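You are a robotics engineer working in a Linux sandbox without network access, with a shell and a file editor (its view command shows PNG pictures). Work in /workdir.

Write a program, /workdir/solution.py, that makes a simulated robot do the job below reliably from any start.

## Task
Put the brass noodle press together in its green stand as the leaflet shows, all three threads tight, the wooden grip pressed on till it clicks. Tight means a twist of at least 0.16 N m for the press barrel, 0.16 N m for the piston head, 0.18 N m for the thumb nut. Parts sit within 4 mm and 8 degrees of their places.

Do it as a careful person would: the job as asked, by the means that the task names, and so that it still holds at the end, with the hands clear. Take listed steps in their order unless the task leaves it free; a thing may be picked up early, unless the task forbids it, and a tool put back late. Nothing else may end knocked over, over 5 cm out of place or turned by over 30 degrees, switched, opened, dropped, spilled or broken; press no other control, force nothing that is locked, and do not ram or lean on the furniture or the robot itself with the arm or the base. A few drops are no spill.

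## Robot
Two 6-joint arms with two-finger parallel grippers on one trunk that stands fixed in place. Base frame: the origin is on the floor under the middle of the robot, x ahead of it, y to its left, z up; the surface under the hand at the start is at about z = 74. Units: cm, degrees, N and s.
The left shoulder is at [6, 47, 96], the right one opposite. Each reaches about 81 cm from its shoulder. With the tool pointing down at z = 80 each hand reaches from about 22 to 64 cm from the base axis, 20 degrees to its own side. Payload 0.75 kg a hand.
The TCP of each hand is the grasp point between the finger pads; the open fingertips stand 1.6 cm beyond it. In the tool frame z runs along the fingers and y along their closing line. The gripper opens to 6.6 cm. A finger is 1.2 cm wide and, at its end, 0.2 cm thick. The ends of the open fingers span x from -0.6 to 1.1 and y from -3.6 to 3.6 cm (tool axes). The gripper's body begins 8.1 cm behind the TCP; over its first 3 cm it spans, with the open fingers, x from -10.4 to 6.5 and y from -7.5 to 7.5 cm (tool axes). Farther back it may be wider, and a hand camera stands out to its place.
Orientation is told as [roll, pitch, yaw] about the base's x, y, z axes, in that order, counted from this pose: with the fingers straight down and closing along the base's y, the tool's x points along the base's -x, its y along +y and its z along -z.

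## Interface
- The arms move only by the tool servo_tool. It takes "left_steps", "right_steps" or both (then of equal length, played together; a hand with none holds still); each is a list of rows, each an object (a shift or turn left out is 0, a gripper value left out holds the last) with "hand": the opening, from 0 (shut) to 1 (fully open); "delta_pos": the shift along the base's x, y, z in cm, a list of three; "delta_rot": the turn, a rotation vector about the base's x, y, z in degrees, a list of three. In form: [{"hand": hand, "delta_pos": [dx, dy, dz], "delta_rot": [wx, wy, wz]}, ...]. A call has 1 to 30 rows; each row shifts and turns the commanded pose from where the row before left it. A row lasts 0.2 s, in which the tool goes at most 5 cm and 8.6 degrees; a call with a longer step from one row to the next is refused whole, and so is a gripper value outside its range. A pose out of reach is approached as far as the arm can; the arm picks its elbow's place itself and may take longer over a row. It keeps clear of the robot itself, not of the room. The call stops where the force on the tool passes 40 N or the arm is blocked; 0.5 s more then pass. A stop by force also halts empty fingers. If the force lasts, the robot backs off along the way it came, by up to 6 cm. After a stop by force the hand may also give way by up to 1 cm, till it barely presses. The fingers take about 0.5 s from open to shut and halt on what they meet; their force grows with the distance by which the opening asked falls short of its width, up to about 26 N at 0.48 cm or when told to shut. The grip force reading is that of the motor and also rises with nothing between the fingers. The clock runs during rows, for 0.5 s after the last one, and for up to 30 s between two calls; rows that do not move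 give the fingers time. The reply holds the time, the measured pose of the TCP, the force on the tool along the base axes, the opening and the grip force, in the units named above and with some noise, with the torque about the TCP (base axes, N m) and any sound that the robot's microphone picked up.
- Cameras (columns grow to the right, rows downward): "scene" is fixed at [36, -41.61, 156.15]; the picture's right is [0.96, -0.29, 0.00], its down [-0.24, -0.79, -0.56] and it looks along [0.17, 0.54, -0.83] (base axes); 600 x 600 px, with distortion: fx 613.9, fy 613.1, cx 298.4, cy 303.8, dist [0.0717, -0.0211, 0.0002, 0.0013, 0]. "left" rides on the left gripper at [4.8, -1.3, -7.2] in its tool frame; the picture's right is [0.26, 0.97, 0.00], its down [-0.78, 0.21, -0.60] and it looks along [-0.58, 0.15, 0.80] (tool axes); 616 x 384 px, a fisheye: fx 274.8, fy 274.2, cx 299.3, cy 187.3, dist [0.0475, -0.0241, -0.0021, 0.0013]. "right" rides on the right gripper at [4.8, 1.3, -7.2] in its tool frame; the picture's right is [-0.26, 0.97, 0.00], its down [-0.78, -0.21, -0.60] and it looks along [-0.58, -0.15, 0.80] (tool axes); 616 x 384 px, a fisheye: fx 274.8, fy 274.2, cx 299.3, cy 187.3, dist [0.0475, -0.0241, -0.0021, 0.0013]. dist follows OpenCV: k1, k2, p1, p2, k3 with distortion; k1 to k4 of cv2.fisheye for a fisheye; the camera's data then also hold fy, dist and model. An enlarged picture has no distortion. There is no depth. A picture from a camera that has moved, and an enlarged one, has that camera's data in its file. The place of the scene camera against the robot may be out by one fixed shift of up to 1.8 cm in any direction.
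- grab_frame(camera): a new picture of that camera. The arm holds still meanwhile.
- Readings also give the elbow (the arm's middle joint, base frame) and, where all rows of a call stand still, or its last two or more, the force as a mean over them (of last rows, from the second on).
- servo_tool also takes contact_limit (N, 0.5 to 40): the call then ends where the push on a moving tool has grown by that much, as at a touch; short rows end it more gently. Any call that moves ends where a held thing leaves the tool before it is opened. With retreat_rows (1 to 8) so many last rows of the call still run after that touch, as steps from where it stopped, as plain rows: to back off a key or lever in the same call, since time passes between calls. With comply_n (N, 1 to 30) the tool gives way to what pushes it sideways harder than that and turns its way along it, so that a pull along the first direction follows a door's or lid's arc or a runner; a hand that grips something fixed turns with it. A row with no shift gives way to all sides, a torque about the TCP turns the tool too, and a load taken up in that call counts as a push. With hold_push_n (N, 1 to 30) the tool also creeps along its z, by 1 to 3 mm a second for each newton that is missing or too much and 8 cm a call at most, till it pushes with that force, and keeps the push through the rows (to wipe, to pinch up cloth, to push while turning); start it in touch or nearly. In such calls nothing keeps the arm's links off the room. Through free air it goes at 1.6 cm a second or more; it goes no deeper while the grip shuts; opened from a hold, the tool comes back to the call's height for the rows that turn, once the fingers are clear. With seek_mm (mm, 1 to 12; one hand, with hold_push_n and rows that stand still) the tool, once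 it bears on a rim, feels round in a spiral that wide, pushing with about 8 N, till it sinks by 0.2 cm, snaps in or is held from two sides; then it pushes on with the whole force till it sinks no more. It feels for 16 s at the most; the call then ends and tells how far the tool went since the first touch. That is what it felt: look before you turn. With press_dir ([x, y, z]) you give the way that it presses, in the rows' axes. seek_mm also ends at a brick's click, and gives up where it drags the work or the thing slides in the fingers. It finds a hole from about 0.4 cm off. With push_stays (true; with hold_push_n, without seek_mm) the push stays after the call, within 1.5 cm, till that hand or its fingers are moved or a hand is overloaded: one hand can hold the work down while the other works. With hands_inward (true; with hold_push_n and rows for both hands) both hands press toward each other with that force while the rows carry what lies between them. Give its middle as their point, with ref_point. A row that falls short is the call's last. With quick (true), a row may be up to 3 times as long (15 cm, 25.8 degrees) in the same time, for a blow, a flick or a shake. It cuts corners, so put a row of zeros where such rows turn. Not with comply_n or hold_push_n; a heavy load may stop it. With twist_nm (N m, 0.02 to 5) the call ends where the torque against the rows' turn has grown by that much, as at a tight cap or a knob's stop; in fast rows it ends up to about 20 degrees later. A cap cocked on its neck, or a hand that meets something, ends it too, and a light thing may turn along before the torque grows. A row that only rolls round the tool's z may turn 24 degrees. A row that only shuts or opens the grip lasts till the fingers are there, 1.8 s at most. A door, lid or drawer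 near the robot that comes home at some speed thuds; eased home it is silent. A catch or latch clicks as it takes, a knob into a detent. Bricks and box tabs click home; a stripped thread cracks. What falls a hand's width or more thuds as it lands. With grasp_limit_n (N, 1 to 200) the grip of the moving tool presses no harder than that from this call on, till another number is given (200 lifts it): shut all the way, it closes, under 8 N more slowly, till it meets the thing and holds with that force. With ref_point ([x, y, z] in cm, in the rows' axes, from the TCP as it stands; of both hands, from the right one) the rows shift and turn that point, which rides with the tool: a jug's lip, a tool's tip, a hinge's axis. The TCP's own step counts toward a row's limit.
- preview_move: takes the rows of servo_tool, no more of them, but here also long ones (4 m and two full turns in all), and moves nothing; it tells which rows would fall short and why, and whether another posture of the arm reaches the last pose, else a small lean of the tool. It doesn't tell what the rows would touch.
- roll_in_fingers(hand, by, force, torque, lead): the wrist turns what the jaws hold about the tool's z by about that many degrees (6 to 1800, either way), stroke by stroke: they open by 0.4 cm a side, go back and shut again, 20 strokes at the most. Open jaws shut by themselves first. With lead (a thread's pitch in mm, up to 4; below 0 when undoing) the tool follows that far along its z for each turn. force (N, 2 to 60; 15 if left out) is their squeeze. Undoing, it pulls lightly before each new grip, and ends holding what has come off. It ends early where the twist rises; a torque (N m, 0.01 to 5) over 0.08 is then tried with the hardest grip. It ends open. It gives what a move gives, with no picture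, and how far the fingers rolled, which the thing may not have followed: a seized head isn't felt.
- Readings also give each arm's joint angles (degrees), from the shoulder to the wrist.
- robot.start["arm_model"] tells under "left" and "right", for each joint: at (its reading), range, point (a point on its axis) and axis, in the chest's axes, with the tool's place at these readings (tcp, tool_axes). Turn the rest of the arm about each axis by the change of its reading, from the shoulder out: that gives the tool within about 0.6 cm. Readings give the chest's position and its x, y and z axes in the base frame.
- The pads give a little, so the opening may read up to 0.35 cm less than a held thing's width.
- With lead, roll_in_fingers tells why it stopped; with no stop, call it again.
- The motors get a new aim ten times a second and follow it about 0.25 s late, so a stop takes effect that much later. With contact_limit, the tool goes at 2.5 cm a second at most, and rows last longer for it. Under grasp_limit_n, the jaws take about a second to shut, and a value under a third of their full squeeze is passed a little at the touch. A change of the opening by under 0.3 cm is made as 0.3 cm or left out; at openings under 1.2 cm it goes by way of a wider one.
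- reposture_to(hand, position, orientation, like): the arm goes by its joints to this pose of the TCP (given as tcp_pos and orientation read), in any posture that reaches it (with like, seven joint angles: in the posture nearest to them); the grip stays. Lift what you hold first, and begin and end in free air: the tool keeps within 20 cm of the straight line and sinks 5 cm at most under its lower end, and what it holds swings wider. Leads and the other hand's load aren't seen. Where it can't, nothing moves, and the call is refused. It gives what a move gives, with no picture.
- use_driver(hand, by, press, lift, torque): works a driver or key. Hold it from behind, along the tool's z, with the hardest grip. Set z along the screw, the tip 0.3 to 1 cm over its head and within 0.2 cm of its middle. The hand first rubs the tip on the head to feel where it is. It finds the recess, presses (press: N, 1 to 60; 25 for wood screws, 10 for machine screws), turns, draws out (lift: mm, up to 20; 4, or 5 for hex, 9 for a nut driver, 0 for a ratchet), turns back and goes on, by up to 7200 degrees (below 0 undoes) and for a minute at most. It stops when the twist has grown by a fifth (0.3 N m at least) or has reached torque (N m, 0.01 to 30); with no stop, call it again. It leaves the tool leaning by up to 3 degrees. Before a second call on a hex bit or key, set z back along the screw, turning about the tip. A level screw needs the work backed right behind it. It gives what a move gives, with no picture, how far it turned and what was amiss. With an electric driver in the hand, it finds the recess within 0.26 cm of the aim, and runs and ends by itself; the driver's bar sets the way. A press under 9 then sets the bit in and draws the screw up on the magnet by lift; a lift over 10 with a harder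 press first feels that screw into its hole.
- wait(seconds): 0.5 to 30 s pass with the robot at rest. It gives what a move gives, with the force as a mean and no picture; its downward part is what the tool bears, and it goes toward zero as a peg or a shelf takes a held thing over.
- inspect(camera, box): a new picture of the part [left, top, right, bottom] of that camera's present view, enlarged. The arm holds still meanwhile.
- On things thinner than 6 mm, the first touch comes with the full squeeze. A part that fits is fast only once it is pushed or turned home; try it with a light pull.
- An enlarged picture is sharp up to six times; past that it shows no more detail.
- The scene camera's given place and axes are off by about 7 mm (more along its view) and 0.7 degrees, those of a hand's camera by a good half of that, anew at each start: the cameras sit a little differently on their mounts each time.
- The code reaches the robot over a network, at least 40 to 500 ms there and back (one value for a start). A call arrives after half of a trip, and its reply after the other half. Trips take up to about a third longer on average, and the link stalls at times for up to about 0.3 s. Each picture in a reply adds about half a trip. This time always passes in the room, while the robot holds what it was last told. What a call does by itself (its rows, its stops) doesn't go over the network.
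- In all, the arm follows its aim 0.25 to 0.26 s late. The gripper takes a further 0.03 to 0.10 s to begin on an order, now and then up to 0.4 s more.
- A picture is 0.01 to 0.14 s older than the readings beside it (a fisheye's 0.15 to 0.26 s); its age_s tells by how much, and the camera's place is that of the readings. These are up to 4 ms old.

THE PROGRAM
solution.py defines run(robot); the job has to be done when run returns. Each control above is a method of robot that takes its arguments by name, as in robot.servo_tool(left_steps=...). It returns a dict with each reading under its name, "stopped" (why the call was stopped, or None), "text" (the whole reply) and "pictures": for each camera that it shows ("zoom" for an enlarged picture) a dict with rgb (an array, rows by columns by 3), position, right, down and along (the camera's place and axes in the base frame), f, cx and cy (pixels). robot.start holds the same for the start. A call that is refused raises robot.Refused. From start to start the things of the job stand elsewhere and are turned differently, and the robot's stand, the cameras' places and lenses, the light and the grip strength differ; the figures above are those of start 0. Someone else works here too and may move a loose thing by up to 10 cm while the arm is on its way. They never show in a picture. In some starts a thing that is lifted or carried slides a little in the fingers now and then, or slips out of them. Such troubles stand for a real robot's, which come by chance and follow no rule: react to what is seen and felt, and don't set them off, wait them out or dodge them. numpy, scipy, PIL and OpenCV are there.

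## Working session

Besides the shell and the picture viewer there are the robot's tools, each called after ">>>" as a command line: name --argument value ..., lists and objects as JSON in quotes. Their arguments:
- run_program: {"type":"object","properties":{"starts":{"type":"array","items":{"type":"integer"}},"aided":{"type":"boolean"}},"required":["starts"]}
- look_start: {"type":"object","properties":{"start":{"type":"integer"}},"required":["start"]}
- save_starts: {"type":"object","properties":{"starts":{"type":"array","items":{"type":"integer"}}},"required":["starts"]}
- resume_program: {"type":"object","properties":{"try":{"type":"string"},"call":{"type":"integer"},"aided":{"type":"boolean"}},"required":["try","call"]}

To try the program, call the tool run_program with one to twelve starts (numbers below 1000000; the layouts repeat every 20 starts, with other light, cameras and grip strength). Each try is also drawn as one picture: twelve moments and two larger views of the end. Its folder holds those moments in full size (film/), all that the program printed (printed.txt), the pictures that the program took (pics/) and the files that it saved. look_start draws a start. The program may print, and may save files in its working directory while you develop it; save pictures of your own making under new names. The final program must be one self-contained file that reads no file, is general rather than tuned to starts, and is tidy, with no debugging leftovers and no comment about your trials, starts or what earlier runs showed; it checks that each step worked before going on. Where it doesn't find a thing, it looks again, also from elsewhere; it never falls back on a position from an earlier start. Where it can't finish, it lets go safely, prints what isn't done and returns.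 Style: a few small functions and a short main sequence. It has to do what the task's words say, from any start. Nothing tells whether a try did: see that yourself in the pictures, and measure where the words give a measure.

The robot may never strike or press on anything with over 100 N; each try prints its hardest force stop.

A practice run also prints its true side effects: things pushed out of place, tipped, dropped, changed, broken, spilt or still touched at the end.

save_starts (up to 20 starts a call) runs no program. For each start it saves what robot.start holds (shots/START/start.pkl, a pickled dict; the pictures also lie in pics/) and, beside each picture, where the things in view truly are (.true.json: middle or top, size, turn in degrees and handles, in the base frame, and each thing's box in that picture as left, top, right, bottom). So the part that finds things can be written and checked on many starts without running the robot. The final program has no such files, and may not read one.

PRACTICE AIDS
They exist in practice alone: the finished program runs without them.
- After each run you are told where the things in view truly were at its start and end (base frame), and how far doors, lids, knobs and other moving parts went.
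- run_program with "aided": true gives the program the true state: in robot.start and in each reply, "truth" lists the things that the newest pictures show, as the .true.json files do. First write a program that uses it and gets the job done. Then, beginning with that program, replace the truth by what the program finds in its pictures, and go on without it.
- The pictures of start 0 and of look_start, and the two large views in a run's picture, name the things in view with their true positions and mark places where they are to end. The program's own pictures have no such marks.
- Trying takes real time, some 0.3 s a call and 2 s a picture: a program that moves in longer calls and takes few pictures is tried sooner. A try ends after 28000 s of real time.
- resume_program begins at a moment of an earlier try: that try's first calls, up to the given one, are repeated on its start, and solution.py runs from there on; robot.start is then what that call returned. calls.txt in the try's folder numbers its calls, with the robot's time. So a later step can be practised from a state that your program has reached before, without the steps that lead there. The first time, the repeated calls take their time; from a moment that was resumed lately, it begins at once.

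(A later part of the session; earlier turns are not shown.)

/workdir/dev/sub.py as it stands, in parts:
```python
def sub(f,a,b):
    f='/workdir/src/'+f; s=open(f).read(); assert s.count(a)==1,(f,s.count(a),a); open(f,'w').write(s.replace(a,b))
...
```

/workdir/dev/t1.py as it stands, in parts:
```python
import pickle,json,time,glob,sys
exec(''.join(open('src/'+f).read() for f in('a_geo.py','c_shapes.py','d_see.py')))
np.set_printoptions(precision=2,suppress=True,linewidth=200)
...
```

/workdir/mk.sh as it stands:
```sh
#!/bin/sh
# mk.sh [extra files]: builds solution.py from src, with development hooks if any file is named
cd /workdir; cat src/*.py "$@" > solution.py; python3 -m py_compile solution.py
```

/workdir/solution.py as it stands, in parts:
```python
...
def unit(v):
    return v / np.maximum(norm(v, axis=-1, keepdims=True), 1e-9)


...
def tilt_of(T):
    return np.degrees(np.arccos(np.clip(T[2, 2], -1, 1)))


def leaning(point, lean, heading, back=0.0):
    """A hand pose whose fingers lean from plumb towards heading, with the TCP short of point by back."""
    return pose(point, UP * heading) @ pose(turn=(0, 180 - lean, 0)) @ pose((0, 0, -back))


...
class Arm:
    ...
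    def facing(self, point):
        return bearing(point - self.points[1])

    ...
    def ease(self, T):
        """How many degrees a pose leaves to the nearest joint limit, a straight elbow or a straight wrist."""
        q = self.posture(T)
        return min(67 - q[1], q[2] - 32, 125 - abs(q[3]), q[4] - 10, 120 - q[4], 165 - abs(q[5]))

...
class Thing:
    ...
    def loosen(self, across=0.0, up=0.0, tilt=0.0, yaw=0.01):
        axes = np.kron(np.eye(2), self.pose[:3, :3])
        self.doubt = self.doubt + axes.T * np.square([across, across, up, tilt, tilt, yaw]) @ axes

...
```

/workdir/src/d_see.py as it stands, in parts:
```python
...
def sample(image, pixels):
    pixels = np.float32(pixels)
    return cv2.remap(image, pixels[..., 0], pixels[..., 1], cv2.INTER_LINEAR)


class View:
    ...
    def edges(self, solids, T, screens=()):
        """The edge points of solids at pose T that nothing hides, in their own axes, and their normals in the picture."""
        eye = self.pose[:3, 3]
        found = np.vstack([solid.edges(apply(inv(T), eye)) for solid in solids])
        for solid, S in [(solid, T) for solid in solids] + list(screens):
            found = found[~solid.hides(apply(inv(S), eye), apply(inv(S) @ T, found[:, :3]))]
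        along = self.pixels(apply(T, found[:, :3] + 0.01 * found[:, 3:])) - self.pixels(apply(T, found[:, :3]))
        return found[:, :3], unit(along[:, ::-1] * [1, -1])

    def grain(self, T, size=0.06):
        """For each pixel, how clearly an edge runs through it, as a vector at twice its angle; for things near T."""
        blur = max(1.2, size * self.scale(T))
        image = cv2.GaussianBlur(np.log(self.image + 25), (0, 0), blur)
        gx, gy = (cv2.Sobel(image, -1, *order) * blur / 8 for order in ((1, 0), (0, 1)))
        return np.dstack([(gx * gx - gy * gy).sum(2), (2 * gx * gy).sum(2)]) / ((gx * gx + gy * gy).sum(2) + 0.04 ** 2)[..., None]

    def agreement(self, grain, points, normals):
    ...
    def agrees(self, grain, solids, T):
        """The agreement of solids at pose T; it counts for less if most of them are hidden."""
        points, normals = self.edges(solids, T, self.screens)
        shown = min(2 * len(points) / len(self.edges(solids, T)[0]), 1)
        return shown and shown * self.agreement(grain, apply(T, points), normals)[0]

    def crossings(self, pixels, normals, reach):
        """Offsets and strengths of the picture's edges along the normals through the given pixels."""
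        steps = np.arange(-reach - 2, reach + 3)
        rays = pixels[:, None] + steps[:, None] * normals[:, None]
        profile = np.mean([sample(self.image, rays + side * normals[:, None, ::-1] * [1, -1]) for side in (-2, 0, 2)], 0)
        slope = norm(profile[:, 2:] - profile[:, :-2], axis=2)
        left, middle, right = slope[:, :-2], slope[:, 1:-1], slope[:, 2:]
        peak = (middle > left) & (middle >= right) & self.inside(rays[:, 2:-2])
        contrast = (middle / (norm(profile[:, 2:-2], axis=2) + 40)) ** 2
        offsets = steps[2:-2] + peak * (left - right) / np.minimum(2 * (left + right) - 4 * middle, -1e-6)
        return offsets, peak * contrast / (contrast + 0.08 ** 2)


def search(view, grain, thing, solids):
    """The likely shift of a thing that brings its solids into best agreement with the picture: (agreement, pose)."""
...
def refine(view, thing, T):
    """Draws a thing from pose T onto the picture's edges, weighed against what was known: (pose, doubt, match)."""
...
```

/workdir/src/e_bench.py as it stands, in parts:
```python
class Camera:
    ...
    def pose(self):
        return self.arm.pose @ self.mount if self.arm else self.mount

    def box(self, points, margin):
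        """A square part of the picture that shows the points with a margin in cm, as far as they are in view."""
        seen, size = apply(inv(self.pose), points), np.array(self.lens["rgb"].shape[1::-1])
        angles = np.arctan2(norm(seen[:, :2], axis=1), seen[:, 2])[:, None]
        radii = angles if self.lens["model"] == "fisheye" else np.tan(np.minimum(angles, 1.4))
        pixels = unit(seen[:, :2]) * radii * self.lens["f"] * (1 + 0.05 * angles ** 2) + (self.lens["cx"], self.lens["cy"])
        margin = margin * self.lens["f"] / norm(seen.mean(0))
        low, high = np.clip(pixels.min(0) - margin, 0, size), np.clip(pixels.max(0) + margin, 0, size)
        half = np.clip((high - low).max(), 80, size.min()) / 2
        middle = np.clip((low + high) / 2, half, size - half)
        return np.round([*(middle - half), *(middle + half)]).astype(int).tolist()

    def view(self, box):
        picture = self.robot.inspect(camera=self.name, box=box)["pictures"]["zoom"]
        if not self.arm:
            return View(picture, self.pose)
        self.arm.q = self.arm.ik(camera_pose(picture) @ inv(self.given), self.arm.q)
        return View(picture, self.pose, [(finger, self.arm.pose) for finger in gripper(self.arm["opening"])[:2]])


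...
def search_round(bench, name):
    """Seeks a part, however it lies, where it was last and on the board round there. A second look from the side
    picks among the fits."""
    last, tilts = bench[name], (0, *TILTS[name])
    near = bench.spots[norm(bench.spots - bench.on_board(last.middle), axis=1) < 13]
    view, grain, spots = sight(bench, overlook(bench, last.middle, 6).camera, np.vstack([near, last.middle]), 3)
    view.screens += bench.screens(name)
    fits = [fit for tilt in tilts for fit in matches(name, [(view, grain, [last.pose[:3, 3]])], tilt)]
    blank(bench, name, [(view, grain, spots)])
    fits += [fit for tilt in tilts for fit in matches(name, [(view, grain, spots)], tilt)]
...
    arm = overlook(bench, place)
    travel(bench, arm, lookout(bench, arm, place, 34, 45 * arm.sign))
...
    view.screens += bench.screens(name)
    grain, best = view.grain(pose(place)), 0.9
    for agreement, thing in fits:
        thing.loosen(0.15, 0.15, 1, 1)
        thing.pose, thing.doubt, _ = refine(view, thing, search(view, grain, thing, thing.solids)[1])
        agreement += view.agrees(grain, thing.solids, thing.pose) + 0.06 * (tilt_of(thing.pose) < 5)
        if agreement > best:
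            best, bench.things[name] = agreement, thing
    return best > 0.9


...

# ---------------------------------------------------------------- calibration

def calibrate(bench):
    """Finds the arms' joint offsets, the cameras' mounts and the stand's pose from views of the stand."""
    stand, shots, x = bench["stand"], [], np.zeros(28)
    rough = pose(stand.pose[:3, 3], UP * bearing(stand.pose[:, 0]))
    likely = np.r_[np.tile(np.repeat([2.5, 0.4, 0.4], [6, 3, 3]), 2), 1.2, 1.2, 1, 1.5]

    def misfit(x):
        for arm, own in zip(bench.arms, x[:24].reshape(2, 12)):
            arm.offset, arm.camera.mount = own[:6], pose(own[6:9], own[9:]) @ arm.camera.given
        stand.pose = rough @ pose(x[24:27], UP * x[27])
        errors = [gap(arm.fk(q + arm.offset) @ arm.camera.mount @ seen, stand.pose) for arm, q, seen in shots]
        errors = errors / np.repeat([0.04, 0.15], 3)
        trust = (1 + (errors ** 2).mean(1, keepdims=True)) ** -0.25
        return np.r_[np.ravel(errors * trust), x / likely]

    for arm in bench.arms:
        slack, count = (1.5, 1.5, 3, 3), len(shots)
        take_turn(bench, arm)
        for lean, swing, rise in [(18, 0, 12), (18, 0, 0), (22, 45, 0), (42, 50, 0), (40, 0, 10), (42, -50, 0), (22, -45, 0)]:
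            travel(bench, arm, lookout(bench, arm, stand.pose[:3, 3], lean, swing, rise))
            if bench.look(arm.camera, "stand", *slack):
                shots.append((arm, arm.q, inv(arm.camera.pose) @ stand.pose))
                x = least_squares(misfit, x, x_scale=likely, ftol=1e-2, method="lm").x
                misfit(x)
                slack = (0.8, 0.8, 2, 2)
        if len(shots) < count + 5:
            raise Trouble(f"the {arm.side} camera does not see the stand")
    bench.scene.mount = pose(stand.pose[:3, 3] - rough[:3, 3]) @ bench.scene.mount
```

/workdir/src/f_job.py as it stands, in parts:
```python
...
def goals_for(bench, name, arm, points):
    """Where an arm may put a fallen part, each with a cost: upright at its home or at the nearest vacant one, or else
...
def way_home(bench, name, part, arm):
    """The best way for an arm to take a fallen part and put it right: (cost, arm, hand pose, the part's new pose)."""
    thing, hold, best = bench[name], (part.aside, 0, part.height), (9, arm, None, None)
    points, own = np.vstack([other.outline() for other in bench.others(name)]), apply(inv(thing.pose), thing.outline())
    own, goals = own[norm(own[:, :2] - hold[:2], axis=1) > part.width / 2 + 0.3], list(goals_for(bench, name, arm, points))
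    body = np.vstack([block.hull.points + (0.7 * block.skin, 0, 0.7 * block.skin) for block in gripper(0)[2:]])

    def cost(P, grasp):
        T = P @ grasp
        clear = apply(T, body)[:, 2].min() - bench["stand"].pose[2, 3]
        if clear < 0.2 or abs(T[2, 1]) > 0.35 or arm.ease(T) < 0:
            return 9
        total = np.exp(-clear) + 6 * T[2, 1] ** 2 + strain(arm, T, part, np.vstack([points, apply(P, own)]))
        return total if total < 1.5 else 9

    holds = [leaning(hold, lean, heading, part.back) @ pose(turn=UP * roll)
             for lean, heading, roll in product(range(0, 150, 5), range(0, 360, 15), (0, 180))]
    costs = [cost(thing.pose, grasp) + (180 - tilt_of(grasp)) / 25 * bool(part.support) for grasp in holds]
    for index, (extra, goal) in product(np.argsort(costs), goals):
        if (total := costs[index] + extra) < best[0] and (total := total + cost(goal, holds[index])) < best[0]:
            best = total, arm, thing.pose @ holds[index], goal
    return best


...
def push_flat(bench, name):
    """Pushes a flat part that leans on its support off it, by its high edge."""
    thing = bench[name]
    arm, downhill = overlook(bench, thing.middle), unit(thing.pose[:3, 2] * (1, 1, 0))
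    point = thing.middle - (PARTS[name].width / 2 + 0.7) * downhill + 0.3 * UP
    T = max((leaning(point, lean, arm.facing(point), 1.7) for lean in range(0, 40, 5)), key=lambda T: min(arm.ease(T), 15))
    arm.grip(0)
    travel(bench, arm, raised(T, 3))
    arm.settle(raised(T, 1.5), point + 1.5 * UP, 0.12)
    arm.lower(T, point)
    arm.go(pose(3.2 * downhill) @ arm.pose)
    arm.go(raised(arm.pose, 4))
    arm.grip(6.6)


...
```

```bash
sleep 240; cat /tmp/rp1.txt /tmp/rp2.txt | grep -v "find 0 0.[678]"; ps aux | grep replay | head
```

```text
start 21
crank find 0 0.2 [44.2 -3.9 76.3] 0
grip find 0 0.27 [47.7 15.2 76.9] 0
nut find 0 0.34 [49.6 12.9 75.5] 0
washer find 0 0.33 [ 58.2 -19.7  75. ] 0
Mishap: the barrel is no longer under the hand
barrel search best 1.42 [54.2 29.6 78.9] 0 call 147
crank find 0 0.17 [51.  -7.  75.9] 0
crank find 2 0.78 [ 46.8 -13.3  76.6] 0
washer find 0 0.25 [ 43.6 -12.3  75. ] 0
washer find 1 0.51 [58.2  4.5 75.4] 34
Mishap: the washer is not to be seen
washer search best 0.99 [73.2  2.3 75.8] 46 call 503
Mishap: the left arm cannot reach [ 66.   6. 100.]
washer search best 0.97 [72.4  1.7 75.8] 38 call 519
washer find 0 0.32 [ 58.  -19.   74.9] 0
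washer find 1 0.52 [58.2  4.5 75.4] 34
Mishap: the washer is not to be seen
washer search best 0.99 [73.2  8.4 75.9] 46 call 559
Mishap: the left arm cannot reach [ 68.  11. 100.]
washer search best 1.12 [76.   7.7 76.4] 43 call 572
Mishap: the left arm cannot reach [ 69.  11. 100.]
washer search best 1.1 [76.5  3.9 77.6] 40 call 585
Mishap: the left arm cannot reach [ 68.  10. 100.]
the washer has gone wrong too often. Not done: washer, nut, grip
start 29
Mishap: the right arm was stopped: stopped in row 6 (right hand): the held thing left the tool; the commanded pose is now the measured one
nut search best 1.52 [ 56.4 -23.7  75.5] 0 call 455
start 24
washer find 0 0.95 [ 46.9 -24.3  75.2] 0
Mishap: the disc is not in its place
disc search best 1.41 [50.6  3.7 77.5] 15 call 118
disc search best 1.23 [50.3  4.  78. ] 1 call 137
start 20
Mishap: the right arm was stopped: stopped in row 4 (right hand): the held thing left the tool; the commanded pose is now the measured one
crank search best 1.49 [ 45.  -13.6  75.7] 90 call 384
crank search best 1.62 [ 46.7 -12.9  76.4] 0 call 421
Mishap: the grip does not go into its place
grip search best 1.69 [ 63.7 -23.7  76.8] 0 call 811
Mishap: the grip is no longer under the hand
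grip search best 1.75 [ 65.9 -19.1  76.8] 0 call 826
start 28
Mishap: the left arm was stopped: stopped in row 6 (left hand): the held thing left the tool; the commanded pose is now the measured one
barrel search best 1.75 [60.9 24.  79.1] 1 call 134
Mishap: the right arm was stopped: stopped in row 4 (right hand): the held thing left the tool; the commanded pose is now the measured one
crank search best 1.54 [ 47.5 -13.3  76.6] 0 call 397
agent    13144  0.0  0.0   4320  2648 ?        S    09:05   0:00 grep replay
```

```bash
cd /workdir; cat > /tmp/e5.py <<'E'
exec(open('/workdir/dev/sub.py').read())
D,E,F='d_see.py','e_bench.py','f_job.py'
sub(E,'''    grain, best = view.grain(pose(place)), 0.9
    for agreement, thing in fits:
        thing.loosen(0.15, 0.15, 1, 1)
        thing.pose, thing.doubt, _ = refine(view, thing, search(view, grain, thing, thing.solids)[1])
        agreement += view.agrees(grain, thing.solids, thing.pose) + 0.06 * (tilt_of(thing.pose) < 5)
        if agreement > best:
            best, bench.things[name] = agreement, thing
    return best > 0.9
''','''    grain, best = view.grain(pose(place)), 1.2
    for agreement, thing in fits:
        thing.loosen(0.15, 0.15, 1, 1)
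        thing.pose, thing.doubt, _ = refine(view, thing, search(view, grain, thing, thing.solids)[1])
        agreement += view.agrees(grain, thing.solids, thing.pose) + 0.06 * (tilt_of(thing.pose) < 5)
        if agreement > best:
            best, bench.things[name] = agreement, thing
    return bench[name] is not last
''')
sub(D,'''"""The edge points of solids at pose T that nothing hides, in their own axes, and their normals in the picture."""''','''"""The unhidden edge points of solids at pose T, in their own axes, and their normals in the picture."""''')
sub(D,'''        return np.dstack([(gx * gx - gy * gy).sum(2), (2 * gx * gy).sum(2)]) / ((gx * gx + gy * gy).sum(2) + 0.04 ** 2)[..., None]
''','''        xx, yy, xy = (gx * gx).sum(2), (gy * gy).sum(2), (gx * gy).sum(2)
        return np.dstack([xx - yy, 2 * xy]) / (xx + yy + 0.04 ** 2)[..., None]
''')
sub(D,'''        rays = pixels[:, None] + steps[:, None] * normals[:, None]
        profile = np.mean([sample(self.image, rays + side * normals[:, None, ::-1] * [1, -1]) for side in (-2, 0, 2)], 0)
''','''        rays, along = pixels[:, None] + steps[:, None] * normals[:, None], normals[:, None, ::-1] * [1, -1]
        profile = np.mean([sample(self.image, rays + side * along) for side in (-2, 0, 2)], 0)
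''')
sub(E,'''        pixels = unit(seen[:, :2]) * radii * self.lens["f"] * (1 + 0.05 * angles ** 2) + (self.lens["cx"], self.lens["cy"])
''','''        radii = radii * self.lens["f"] * (1 + 0.05 * angles ** 2)
        pixels = unit(seen[:, :2]) * radii + (self.lens["cx"], self.lens["cy"])
''')
sub(E,'''        for lean, swing, rise in [(18, 0, 12), (18, 0, 0), (22, 45, 0), (42, 50, 0), (40, 0, 10), (42, -50, 0), (22, -45, 0)]:
''','''        for lean, swing, rise in VIEWPOINTS:
''')
sub(E,'''# ---------------------------------------------------------------- calibration

''','''# ---------------------------------------------------------------- calibration

VIEWPOINTS = [(18, 0, 12), (18, 0, 0), (22, 45, 0), (42, 50, 0), (40, 0, 10), (42, -50, 0), (22, -45, 0)]


''')
sub(F,'''    own, goals = own[norm(own[:, :2] - hold[:2], axis=1) > part.width / 2 + 0.3], list(goals_for(bench, name, arm, points))
''','''    own = own[norm(own[:, :2] - hold[:2], axis=1) > part.width / 2 + 0.3]
''')
sub(F,'''product(np.argsort(costs), goals):''','''product(np.argsort(costs), goals_for(bench, name, arm, points)):''')
sub(F,'''    T = max((leaning(point, lean, arm.facing(point), 1.7) for lean in range(0, 40, 5)), key=lambda T: min(arm.ease(T), 15))
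''','''    poses = [leaning(point, lean, arm.facing(point), 1.7) for lean in range(0, 40, 5)]
    T = max(poses, key=lambda T: min(arm.ease(T), 15))
''')
E
python3 /tmp/e5.py; ./mk.sh; awk 'length>120{print FILENAME":"FNR": "length}' src/*.py; python3 -m pyflakes solution.py 2>&1 | head; sed -n 1,60p src/e_bench.py | head -5; grep -n "^# ---\|^class \|^def " solution.py | wc -l; ./mk.sh dev/wrap.py
```

```text
python3.13: No module named pyflakes
class Camera:
    """A camera, fixed or on an arm, with its true mount as far as that is known."""

87
```

>>> run_program --starts '[21,24]' --aided true

```text
start 21: the program ran to its end; ended at 2139 s after 818 calls; force stops 0; side effects: none; picture: runs/050_start21/film.png
truly, at the start (base frame, cm): lugged ring middle [48.1, 20.0, 75.6], turned -80.0 degrees; noodle disc middle [48.1, 31.0, 76.0], turned -90.0 degrees; press crank middle [47.1, -13.2, 76.7], turned -78.0 degrees; steel washer middle [47.1, -24.0, 75.8], turned -90.0 degrees; press barrel middle [61.1, 24.0, 79.1], turned -105.0 degrees; piston head middle [62.1, -13.0, 81.3], turned -90.0 degrees; thumb nut middle [55.1, -24.0, 75.8], turned -90.0 degrees; crank grip middle [63.1, -24.0, 77.1], turned -90.0 degrees; press stand middle [51.1, 4.0, 75.9], turned -90.0 degrees; press board middle [57.1, 4.0, 74.9], turned -90.0 degrees
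truly, at the end (base frame, cm): lugged ring middle [51.3, 4.0, 77.0], turned -92.0 degrees; noodle disc middle [51.3, 4.1, 76.7], turned -167.0 degrees; press crank middle [51.3, 4.1, 94.7], turned -90.0 degrees; steel washer middle [51.3, 4.1, 94.5], turned -39.0 degrees; press barrel middle [51.3, 4.0, 81.0], turned -179.0 degrees; piston head middle [51.3, 4.0, 89.2], turned -66.0 degrees; thumb nut middle [51.3, 4.0, 95.5], turned -117.0 degrees; crank grip middle [51.3, -1.1, 95.9], turned -83.0 degrees; yellow napkin middle [52.6, 56.5, 75.6], its own corners [[56.7, 60.0, 74.1], [61.0, 49.7, 75.0], [53.3, 43.6, 74.1], [39.4, 67.2, 74.1]], 34% lying open; press stand middle [51.2, 4.0, 75.9], turned -90.0 degrees
Mishap: the left arm was stopped: stopped in row 7 (left hand): the held thing left the tool; the commanded pose is now the measured one
Mishap: the right arm was stopped: stopped in row 7 (right hand): the held thing left the tool; the commanded pose is now the measured one
calls 819 real 5994

start 24: the program ran to its end; ended at 2038 s after 683 calls; force stops 0; side effects: none; picture: runs/050_start24/film.png
truly, at the start (base frame, cm): lugged ring middle [48.1, 20.0, 75.6], turned -80.0 degrees; noodle disc middle [48.1, 31.0, 76.0], turned -90.0 degrees; press crank middle [47.1, -13.2, 76.7], turned -78.0 degrees; steel washer middle [47.1, -24.0, 75.8], turned -90.0 degrees; press barrel middle [61.1, 24.0, 79.1], turned -105.0 degrees; piston head middle [62.1, -13.0, 81.3], turned -90.0 degrees; thumb nut middle [55.1, -24.0, 75.8], turned -90.0 degrees; crank grip middle [63.1, -24.0, 77.1], turned -90.0 degrees; press stand middle [51.1, 4.0, 75.9], turned -90.0 degrees; press board middle [57.1, 4.0, 74.9], turned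 -90.0 degrees
truly, at the end (base frame, cm): lugged ring middle [51.2, 4.0, 77.0], turned -92.0 degrees; noodle disc middle [51.3, 4.2, 76.7], turned -173.0 degrees; press crank middle [51.2, 4.0, 94.7], turned -89.0 degrees; steel washer middle [51.2, 4.0, 94.5], turned -56.0 degrees; press barrel middle [51.2, 4.0, 81.0], turned 178.0 degrees; piston head middle [51.2, 4.0, 89.2], turned -64.0 degrees; thumb nut middle [51.2, 4.0, 95.5], turned -121.0 degrees; crank grip middle [51.3, -1.2, 95.9], turned -15.0 degrees; yellow napkin middle [52.6, 56.5, 75.6], its own corners [[56.7, 60.0, 74.1], [61.0, 49.7, 75.0], [53.3, 43.6, 74.1], [39.4, 67.2, 74.1]], 34% lying open; press stand middle [51.2, 4.0, 75.9], turned -90.0 degrees
calls 684 real 5408
```

```bash
cd /workdir; grep -h "board\|found\|holes\|TROUBLE\|search " runs/050_start21/notes.txt runs/050_start24/notes.txt | cut -c1-170
```

```text
   found washer None
   found head (array([ 62.03, -13.01,  74.86]), 1)
   found disc (array([48.36, 30.83, 75.7 ]), 1)
   found crank None
   found nut None
   found barrel (array([61.45, 23.7 , 74.71]), 1)
   found ring (array([48.32, 19.8 , 74.66]), -80)
   found grip (array([ 63.35, -24.58,  74.42]), 1)
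   found washer (array([ 47.12, -23.99,  75.51]), 1)
   found crank (array([ 46.99, -13.23,  74.85]), -78)
   found nut (array([ 55.01, -24.17,  75.12]), 1)
   board [ 46. -28.  74.] [70. 38. 74.] 60
place TROUBLE the left arm was stopped: stopped in row 7 (left hand): the held thing left the tool; the commanded pose is now the measured one call 89
fit TROUBLE the left arm was stopped: stopped in row 7 (left hand): the held thing left the tool; the commanded pose is now the measured one call 89
   search True [47.19 19.97 75.55] tilt 0 dir -164 TRUE [47.0, 20.2, 75.6] yaw -77.0 tilt 0
holes_show ['', ''] call 174 t=447.7
   holes True
place TROUBLE the right arm was stopped: stopped in row 7 (right hand): the held thing left the tool; the commanded pose is now the measured one call 551
fit TROUBLE the right arm was stopped: stopped in row 7 (right hand): the held thing left the tool; the commanded pose is now the measured one call 551
   search True [ 55.23 -24.16  75.76] tilt 0 dir 73 TRUE [55.6, -24.0, 75.8] yaw -81.0 tilt 0
   found crank (array([ 47.24, -13.21,  74.92]), -77)
   found disc (array([47.9 , 31.26, 75.37]), 0)
   found head (array([ 62.14, -13.1 ,  75.43]), 0)
   found washer (array([ 47.46, -23.93,  75.24]), 0)
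   found grip (array([ 63.59, -23.85,  74.61]), 0)
   found nut (array([ 55.49, -23.94,  74.65]), 0)
   found barrel (array([61.05, 24.3 , 74.47]), 0)
   found ring (array([48.01, 20.28, 74.41]), -80)
   board [ 45. -28.  74.] [69. 37. 74.] 60
holes_show ['', ''] call 123 t=337.6
   holes True
```

View /workdir/runs/050_start21/film.png

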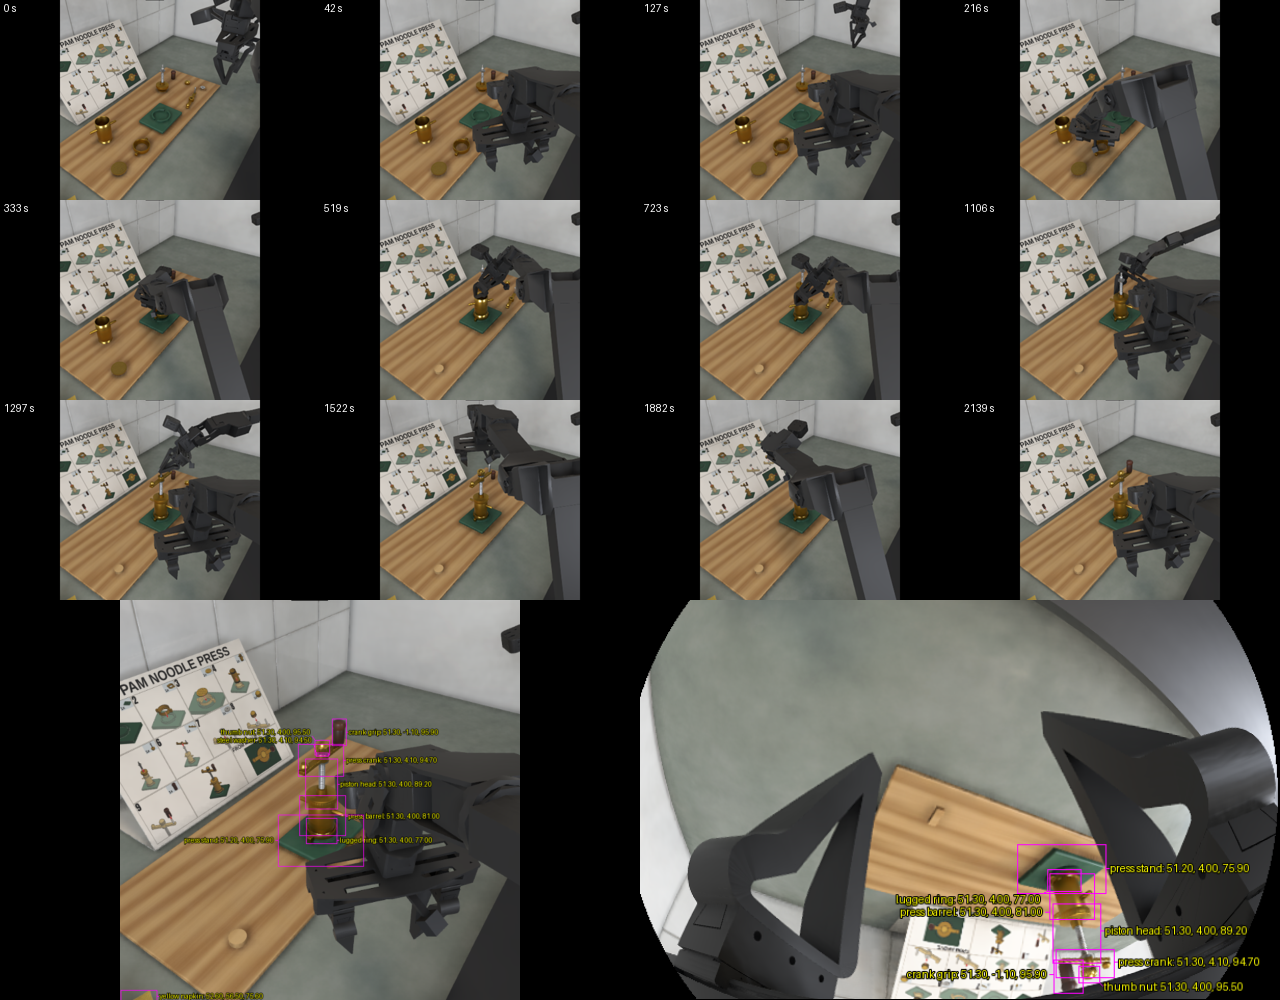

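```bash
cd /workdir; ./mk.sh; python3 - <<'E'
import ast,re
src=open('solution.py').read(); t=ast.parse(src)
defs=[n.name for n in ast.walk(t) if isinstance(n,(ast.FunctionDef,ast.ClassDef))]
for d in sorted(set(defs)):
    if len(re.findall(r'\b'+d+r'\b',src))<2: print('unused',d)
for n in t.body:
    if isinstance(n,(ast.Import,ast.ImportFrom)):
        for a in n.names:
            nm=a.asname or a.name
            if len(re.findall(r'\b'+nm+r'\b',src))<2: print('unused import',nm)
print(sorted([(n.end_lineno-n.lineno+1,n.name) for n in ast.walk(t) if isinstance(n,ast.FunctionDef)])[-10:])
print(len(src.split('\n')), [l for l in src.split('\n') if re.search(r'open\(|truth|pickle|print',l)])
E
sed -n '/^class Camera/,/^# -* putting parts/p' solution.py
```

```text
unused run
[(17, 'run'), (18, 'fit'), (18, 'search'), (19, 'look'), (20, 'place'), (21, 'refine'), (21, 'tighten'), (22, 'way_home'), (23, 'search_round'), (28, 'calibrate')]
1274 ['            print(f"Mishap: {trouble}")', '        print(f"{trouble}. Not done: {\', \'.join(to_do)}")', '        print(f"The hands are not clear: {trouble}")']
class Camera:
    """A camera, fixed or on an arm, with its true mount as far as that is known."""

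    def __init__(self, robot, name, arm=None):
        self.robot, self.name, self.arm, self.lens = robot, name, arm, robot.start["pictures"][name]
        self.given = (inv(arm.pose) if arm else np.eye(4)) @ camera_pose(self.lens)
        self.mount = self.given

    @property
    def pose(self):
        return self.arm.pose @ self.mount if self.arm else self.mount

    def box(self, points, margin):
        """A square part of the picture that shows the points with a margin in cm, as far as they are in view."""
        seen, size = apply(inv(self.pose), points), np.array(self.lens["rgb"].shape[1::-1])
        angles = np.arctan2(norm(seen[:, :2], axis=1), seen[:, 2])[:, None]
        radii = angles if self.lens["model"] == "fisheye" else np.tan(np.minimum(angles, 1.4))
        radii = radii * self.lens["f"] * (1 + 0.05 * angles ** 2)
        pixels = unit(seen[:, :2]) * radii + (self.lens["cx"], self.lens["cy"])
        margin = margin * self.lens["f"] / norm(seen.mean(0))
        low, high = np.clip(pixels.min(0) - margin, 0, size), np.clip(pixels.max(0) + margin, 0, size)
        half = np.clip((high - low).max(), 80, size.min()) / 2
        middle = np.clip((low + high) / 2, half, size - half)
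        return np.round([*(middle - half), *(middle + half)]).astype(int).tolist()

    def view(self, box):
        picture = self.robot.inspect(camera=self.name, box=box)["pictures"]["zoom"]
        if not self.arm:
            return View(picture, self.pose)
        self.arm.q = self.arm.ik(camera_pose(picture) @ inv(self.given), self.arm.q)
        return View(picture, self.pose, [(finger, self.arm.pose) for finger in gripper(self.arm["opening"])[:2]])


# ---------------------------------------------------------------- finding things

PLAN = np.dstack(np.meshgrid(np.arange(20.0, 85), np.arange(-60.0, 61), TABLE + 1.5))  # the table, a place to each cm
CROSS = np.vstack([np.eye(3), -np.eye(3)])


class Bench:
    """The two arms, the fixed camera and all that is known of the things."""

    def __init__(self, robot):
        self.arms, self.scene = [Arm(robot, "left"), Arm(robot, "right")], Camera(robot, "scene")
        self.things, self.homes, self.lost, self.spots = {}, {}, set(), None

    def __getitem__(self, name):
        return self.things[name]

    def others(self, name):
        return [thing for thing in self.things.values() if thing.name != name]

    def screens(self, name):
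        return [(solid, other.pose) for other in self.others(name) for solid in other.solids]

    def on_board(self, places):
        return places * (1, 1, 0) + UP * self["stand"].pose[2, 3]

    def ceiling(self):
        """The height of the tallest thing that stands on the bench, or may stand there."""
        tops = [thing.outline()[:, 2].max() for thing in self.things.values() if not thing.hand]
        return max([*tops, TABLE + 14])

    def look(self, camera, name, *slack):
        """Looks for a thing where it is thought to be, with some slack, then with more; tells whether it is there."""
        thing, fits = self[name], []
        for share in (1, 2.5):
            thing.loosen(*np.multiply(slack, share))
            view = camera.view(camera.box(thing.outline(), 0.6 + 3 * thing.spread))
            view.screens += self.screens(name)
            grain = view.grain(thing.pose, 0.04 + 0.12 * thing.spread)
            for guess in map(thing.turned, SWIVELS.get(name, [0])):
                T, doubt, match = refine(view, guess, search(view, grain, guess, guess.solids)[1])
                fits.append((match / share ** 0.1, T, doubt))
                if match > 0.58:
                    break
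            if best_of(fits)[0] > 0.36:
                break
        match, T, doubt = best_of(fits)
        if match > 0.25:
            thing.pose, thing.doubt = T, doubt
        return match > 0.25


def best_turn(view, grain, solids, T):
    turns = [T @ pose(turn=UP * yaw) for yaw in range(0, 360 if len(solids) > 1 else 1, 3)]
    return max(turns, key=lambda S: view.agrees(grain, solids, S))


def stances(name, tilt, step=None):
    """The poses, at all turns, of a shape that rests on the origin at a tilt."""
    tipped = Thing(name, pose(turn=(tilt, 0, 0)))
    points = tipped.outline()
    T = pose(-np.r_[tipped.middle[:2], points[:, 2].min()]) @ tipped.pose
    return [pose(turn=UP * yaw) @ T for yaw in np.arange(0, 360, step or 60 / np.ptp(points, axis=0).max())]


def matches(name, sights, tilt):
    """The best fits for a shape at a tilt, among sights of (view, its grain, places in it): (agreement, thing)."""
    solids, poses = (SHAPES[name], stances(name, tilt)) if tilt else (SHAPES[name][:1], [np.eye(4)])
    guesses = [(*search(view, grain, Thing(name, pose(spot) @ T, 1.5, 0.1, 0.1), solids), view, grain)
               for view, grain, spots in sights for spot, T in product(spots, poses)]
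    for _, T, view, grain in sorted(guesses, key=lambda guess: -guess[0])[:8]:
        if tilt:
            thing = Thing(name, T, 0.5, 0.4, 4, 5)
        else:
            thing = Thing(name, best_turn(view, grain, SHAPES[name], T), 1, 0.6, 0.2, 3)
        thing.pose, thing.doubt, _ = refine(view, thing, thing.pose)
        yield view.agrees(grain, thing.solids, thing.pose), thing


def find(name, sights, tilts=()):
    """The best fit for a shape, upright or at one of the tilts; None if none is good."""
    agreement, thing = best_of(fit for tilt in (0, *tilts) for fit in matches(name, sights, tilt))
    return thing if agreement > 0.45 else None


def overhead(camera):
    """The shares of red, green and blue that a camera sees at the places of PLAN."""
    view = camera.view(camera.box(PLAN.reshape(-1, 3), 0))
    colours = sample(view.image, view.pixels(PLAN))
    return np.moveaxis(colours / (colours.sum(2, keepdims=True) + 10), 2, 0)


def largest_patch(mask):
    """The places of PLAN that make up the largest patch of a mask."""
    count, labels = cv2.connectedComponents(cv2.morphologyEx(np.uint8(mask), cv2.MORPH_OPEN, np.ones((4, 4))))
    return max((PLAN[labels == label] for label in range(1, count)), key=len, default=[])


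def find_stand(camera):
    red, green, _ = overhead(camera)
    if not len(patch := largest_patch(green - red > 0.05)):
        return None
    middle = patch.mean(0) - UP
    view = camera.view(camera.box(middle + CROSS, 13))
    return find("stand", [(view, view.grain(pose(middle)), [middle])])


def holes_show(camera, T):
    """Tells by its outer circle of holes whether the disc lies flat at pose T, where its rim hardly shows."""
    places = apply(T, np.dstack(np.meshgrid(*[np.arange(-2.4, 2.41, 0.025)] * 2, 0.2)))
    view = camera.view(camera.box(places.reshape(-1, 3), 0.3))
    grey = sample(view.image, view.pixels(places)).sum(2)
    dark = grey < 0.75 * cv2.morphologyEx(grey, cv2.MORPH_CLOSE, np.ones((13, 13)))
    _, _, sizes, centres = cv2.connectedComponentsWithStats(np.uint8(dark))
    holes = 0.025 * centres[(sizes[:, 4] > 8) & (sizes[:, 2:4].max(1) < 14)] - 2.4
    middles = np.array(list(product(np.arange(-0.4, 0.41, 0.02), repeat=2)))
    return (np.abs(norm(holes - middles[:, None], axis=2) - 1.81) < 0.04).sum(1).max() >= 17


def lookout(bench, arm, point, lean=10, swing=0, rise=0):
    """An easy hand pose, clear above all things and leaning at least so far, from which the camera sees point."""
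    for lean in range(lean, 50, 4):
        T = leaning(point, lean, arm.facing(point) + swing) @ pose(-arm.camera.given[:3, 3])
        ray = T[:3, :3] @ (-0.22, 0, 1)
        T = pose(ray * (bench.ceiling() + 4 + rise - T[2, 3]) / ray[2]) @ T
        if arm.ease(T) > 18:
            break
    return T


def travel(bench, arm, T):
    """Takes a hand to pose T at a height at which it and its load clear all things, with an even turn of the wrist."""
    start, hanging = arm.pose, 2
    for S, load in product((start, T), [thing for thing in bench.things.values() if thing.hand is arm]):
        hanging = max(hanging, S[2, 3] - apply(S @ inv(start), load.outline())[:, 2].min())
    ends = [np.maximum(S[:3, 3], (-np.inf, -np.inf, bench.ceiling() + 1.5 + hanging)) for S in (start, T)]
    postures = np.linspace(arm.q + arm.offset, arm.posture(T), 7)
    turns = [*map(arm.fk, postures[:-1]), T]
    arm.go(*[pose(place, turn_of(S)) for place, S in zip(np.linspace(*ends, 7), turns)], T)


def park(bench, arm):
    T = leaning((25, 32 * arm.sign, 97), 5, -40 * arm.sign)
    if norm(gap(arm.pose, T)[:3]) > 4:
        travel(bench, arm, T)


def take_turn(bench, arm):
    park(bench, bench.arms[arm is bench.arms[0]])
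    return arm


def overlook(bench, point, rise=0):
    """Brings the nearer hand to where it looks down on point as steeply as it can; returns that arm."""
    arm = take_turn(bench, min(bench.arms, key=lambda arm: norm(point - arm.points[1])))
    travel(bench, arm, lookout(bench, arm, point, rise=rise))
    return arm


def sight(bench, camera, spots, margin=6):
    """A picture of places on the board: (view, its grain, the places)."""
    spots = bench.on_board(spots)
    view = camera.view(camera.box(np.vstack([spots, spots + 8 * UP]), margin))
    return view, view.grain(pose(spots.mean(0))), spots


def sights(bench, by_hand):
    """Pictures of the whole board, piece by piece, from the fixed camera or from the hands."""
    for strip in np.array_split(bench.spots[np.argsort(bench.spots[:, 1])], 4):
        for spots in np.array_split(strip[np.argsort(strip[:, 0])], 2):
            yield sight(bench, overlook(bench, spots.mean(0), 6).camera if by_hand else bench.scene, spots)


def blank(bench, name, seen):
    """Wipes the other known things off the pictures' grain, so that they are not taken for the named part."""
    for (view, grain, _), thing in product(seen, bench.others(name)):
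        for solid in thing.solids * (thing.name != PARTS[name].support):
            edges = solid.edges(apply(inv(thing.pose), view.pose[:3, 3]))[:, :3]
            hull = cv2.convexHull(np.int32(view.pixels(apply(thing.pose, edges))))
            cv2.drawContours(grain, [hull], 0, (0, 0), cv2.FILLED)
            cv2.drawContours(grain, [hull], 0, (0, 0), int(0.3 * view.scale(thing.pose)) + 1)


def survey(bench, names, by_hand=False):
    """Looks over the whole board for the named parts, the plainest first. The hands also see fallen ones."""
    for arm in () if by_hand else bench.arms:
        park(bench, arm)
    seen = list(sights(bench, by_hand))
    for name in [name for name in SHAPES if name in names]:
        blank(bench, name, seen)
        if thing := find(name, seen, TILTS[name] * by_hand):
            bench.things[name] = thing


def search_round(bench, name):
    """Seeks a part, however it lies, where it was last and on the board round there. A second look from the side
    picks among the fits."""
    last, tilts = bench[name], (0, *TILTS[name])
    near = bench.spots[norm(bench.spots - bench.on_board(last.middle), axis=1) < 13]
    view, grain, spots = sight(bench, overlook(bench, last.middle, 6).camera, np.vstack([near, last.middle]), 3)
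    view.screens += bench.screens(name)
    fits = [fit for tilt in tilts for fit in matches(name, [(view, grain, [last.pose[:3, 3]])], tilt)]
    blank(bench, name, [(view, grain, spots)])
    fits += [fit for tilt in tilts for fit in matches(name, [(view, grain, spots)], tilt)]
    place, size = best_of(fits)[1].middle, np.ptp(last.outline(), axis=0).max()
    arm = overlook(bench, place)
    travel(bench, arm, lookout(bench, arm, place, 34, 45 * arm.sign))
    view = arm.camera.view(arm.camera.box(place + CROSS, 2 + size / 2))
    view.screens += bench.screens(name)
    grain, best = view.grain(pose(place)), 1.2
    for agreement, thing in fits:
        thing.loosen(0.15, 0.15, 1, 1)
        thing.pose, thing.doubt, _ = refine(view, thing, search(view, grain, thing, thing.solids)[1])
        agreement += view.agrees(grain, thing.solids, thing.pose) + 0.06 * (tilt_of(thing.pose) < 5)
        if agreement > best:
            best, bench.things[name] = agreement, thing
    return bench[name] is not last


def seek_stand(bench):
    """Looks for the green stand with the fixed camera, then from above with each hand."""
    for arm in bench.arms:
        park(bench, arm)
    for side in (0, 1, -1):
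        if stand := find_stand(overlook(bench, np.array([50, 8 * side, TABLE]), 20).camera if side else bench.scene):
            stand.pose = stand.pose @ pose(turn=UP * 180 * (stand.pose[1, 0] > 0))
            bench.things["stand"] = stand
            return
    raise Trouble("the stand is not to be seen")


def take_stock(bench):
    """Maps the wooden board with all three cameras and finds the parts on it."""
    wood, stand = False, bench["stand"].pose[:3, 3]
    for side in (-1, 0, 1):
        red, _, blue = overhead(overlook(bench, stand + (0, 20 * side, 0), 14).camera if side else bench.scene)
        wood = wood | (red - blue > 0.13)
    if not len(board := largest_patch(wood)):
        raise Trouble("the board is not to be seen")
    centre, sides, angle = cv2.minAreaRect(np.float32(board[:, :2]))
    grid = product(*[np.linspace(3 - side / 2, side / 2 - 3, round(side / 5.8)) for side in sides], [0])
    bench.spots = apply(pose((*centre, TABLE), UP * angle), list(grid))
    for by_hand in (False, True):
        if missing := PARTS.keys() - bench.things.keys():
            survey(bench, missing, by_hand)


# ---------------------------------------------------------------- calibration

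VIEWPOINTS = [(18, 0, 12), (18, 0, 0), (22, 45, 0), (42, 50, 0), (40, 0, 10), (42, -50, 0), (22, -45, 0)]


def calibrate(bench):
    """Finds the arms' joint offsets, the cameras' mounts and the stand's pose from views of the stand."""
    stand, shots, x = bench["stand"], [], np.zeros(28)
    rough = pose(stand.pose[:3, 3], UP * bearing(stand.pose[:, 0]))
    likely = np.r_[np.tile(np.repeat([2.5, 0.4, 0.4], [6, 3, 3]), 2), 1.2, 1.2, 1, 1.5]

    def misfit(x):
        for arm, own in zip(bench.arms, x[:24].reshape(2, 12)):
            arm.offset, arm.camera.mount = own[:6], pose(own[6:9], own[9:]) @ arm.camera.given
        stand.pose = rough @ pose(x[24:27], UP * x[27])
        errors = [gap(arm.fk(q + arm.offset) @ arm.camera.mount @ seen, stand.pose) for arm, q, seen in shots]
        errors = errors / np.repeat([0.04, 0.15], 3)
        trust = (1 + (errors ** 2).mean(1, keepdims=True)) ** -0.25
        return np.r_[np.ravel(errors * trust), x / likely]

    for arm in bench.arms:
        slack, count = (1.5, 1.5, 3, 3), len(shots)
        take_turn(bench, arm)
        for lean, swing, rise in VIEWPOINTS:
            travel(bench, arm, lookout(bench, arm, stand.pose[:3, 3], lean, swing, rise))
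            if bench.look(arm.camera, "stand", *slack):
                shots.append((arm, arm.q, inv(arm.camera.pose) @ stand.pose))
                x = least_squares(misfit, x, x_scale=likely, ftol=1e-2, method="lm").x
                misfit(x)
                slack = (0.8, 0.8, 2, 2)
        if len(shots) < count + 5:
            raise Trouble(f"the {arm.side} camera does not see the stand")
    bench.scene.mount = pose(stand.pose[:3, 3] - rough[:3, 3]) @ bench.scene.mount


# ---------------------------------------------------------------- putting parts in place
```

```bash
cd /workdir && wc -l solution.py && cat src/*.py | diff - solution.py && echo same && python -c "import ast;ast.parse(open('solution.py').read())" && md5sum solution.py && cp solution.py /tmp/solution_plain_051.py
```

```text
1273 solution.py
same
5b09890b0eb2f4af3686b193722e28d1  solution.py
```

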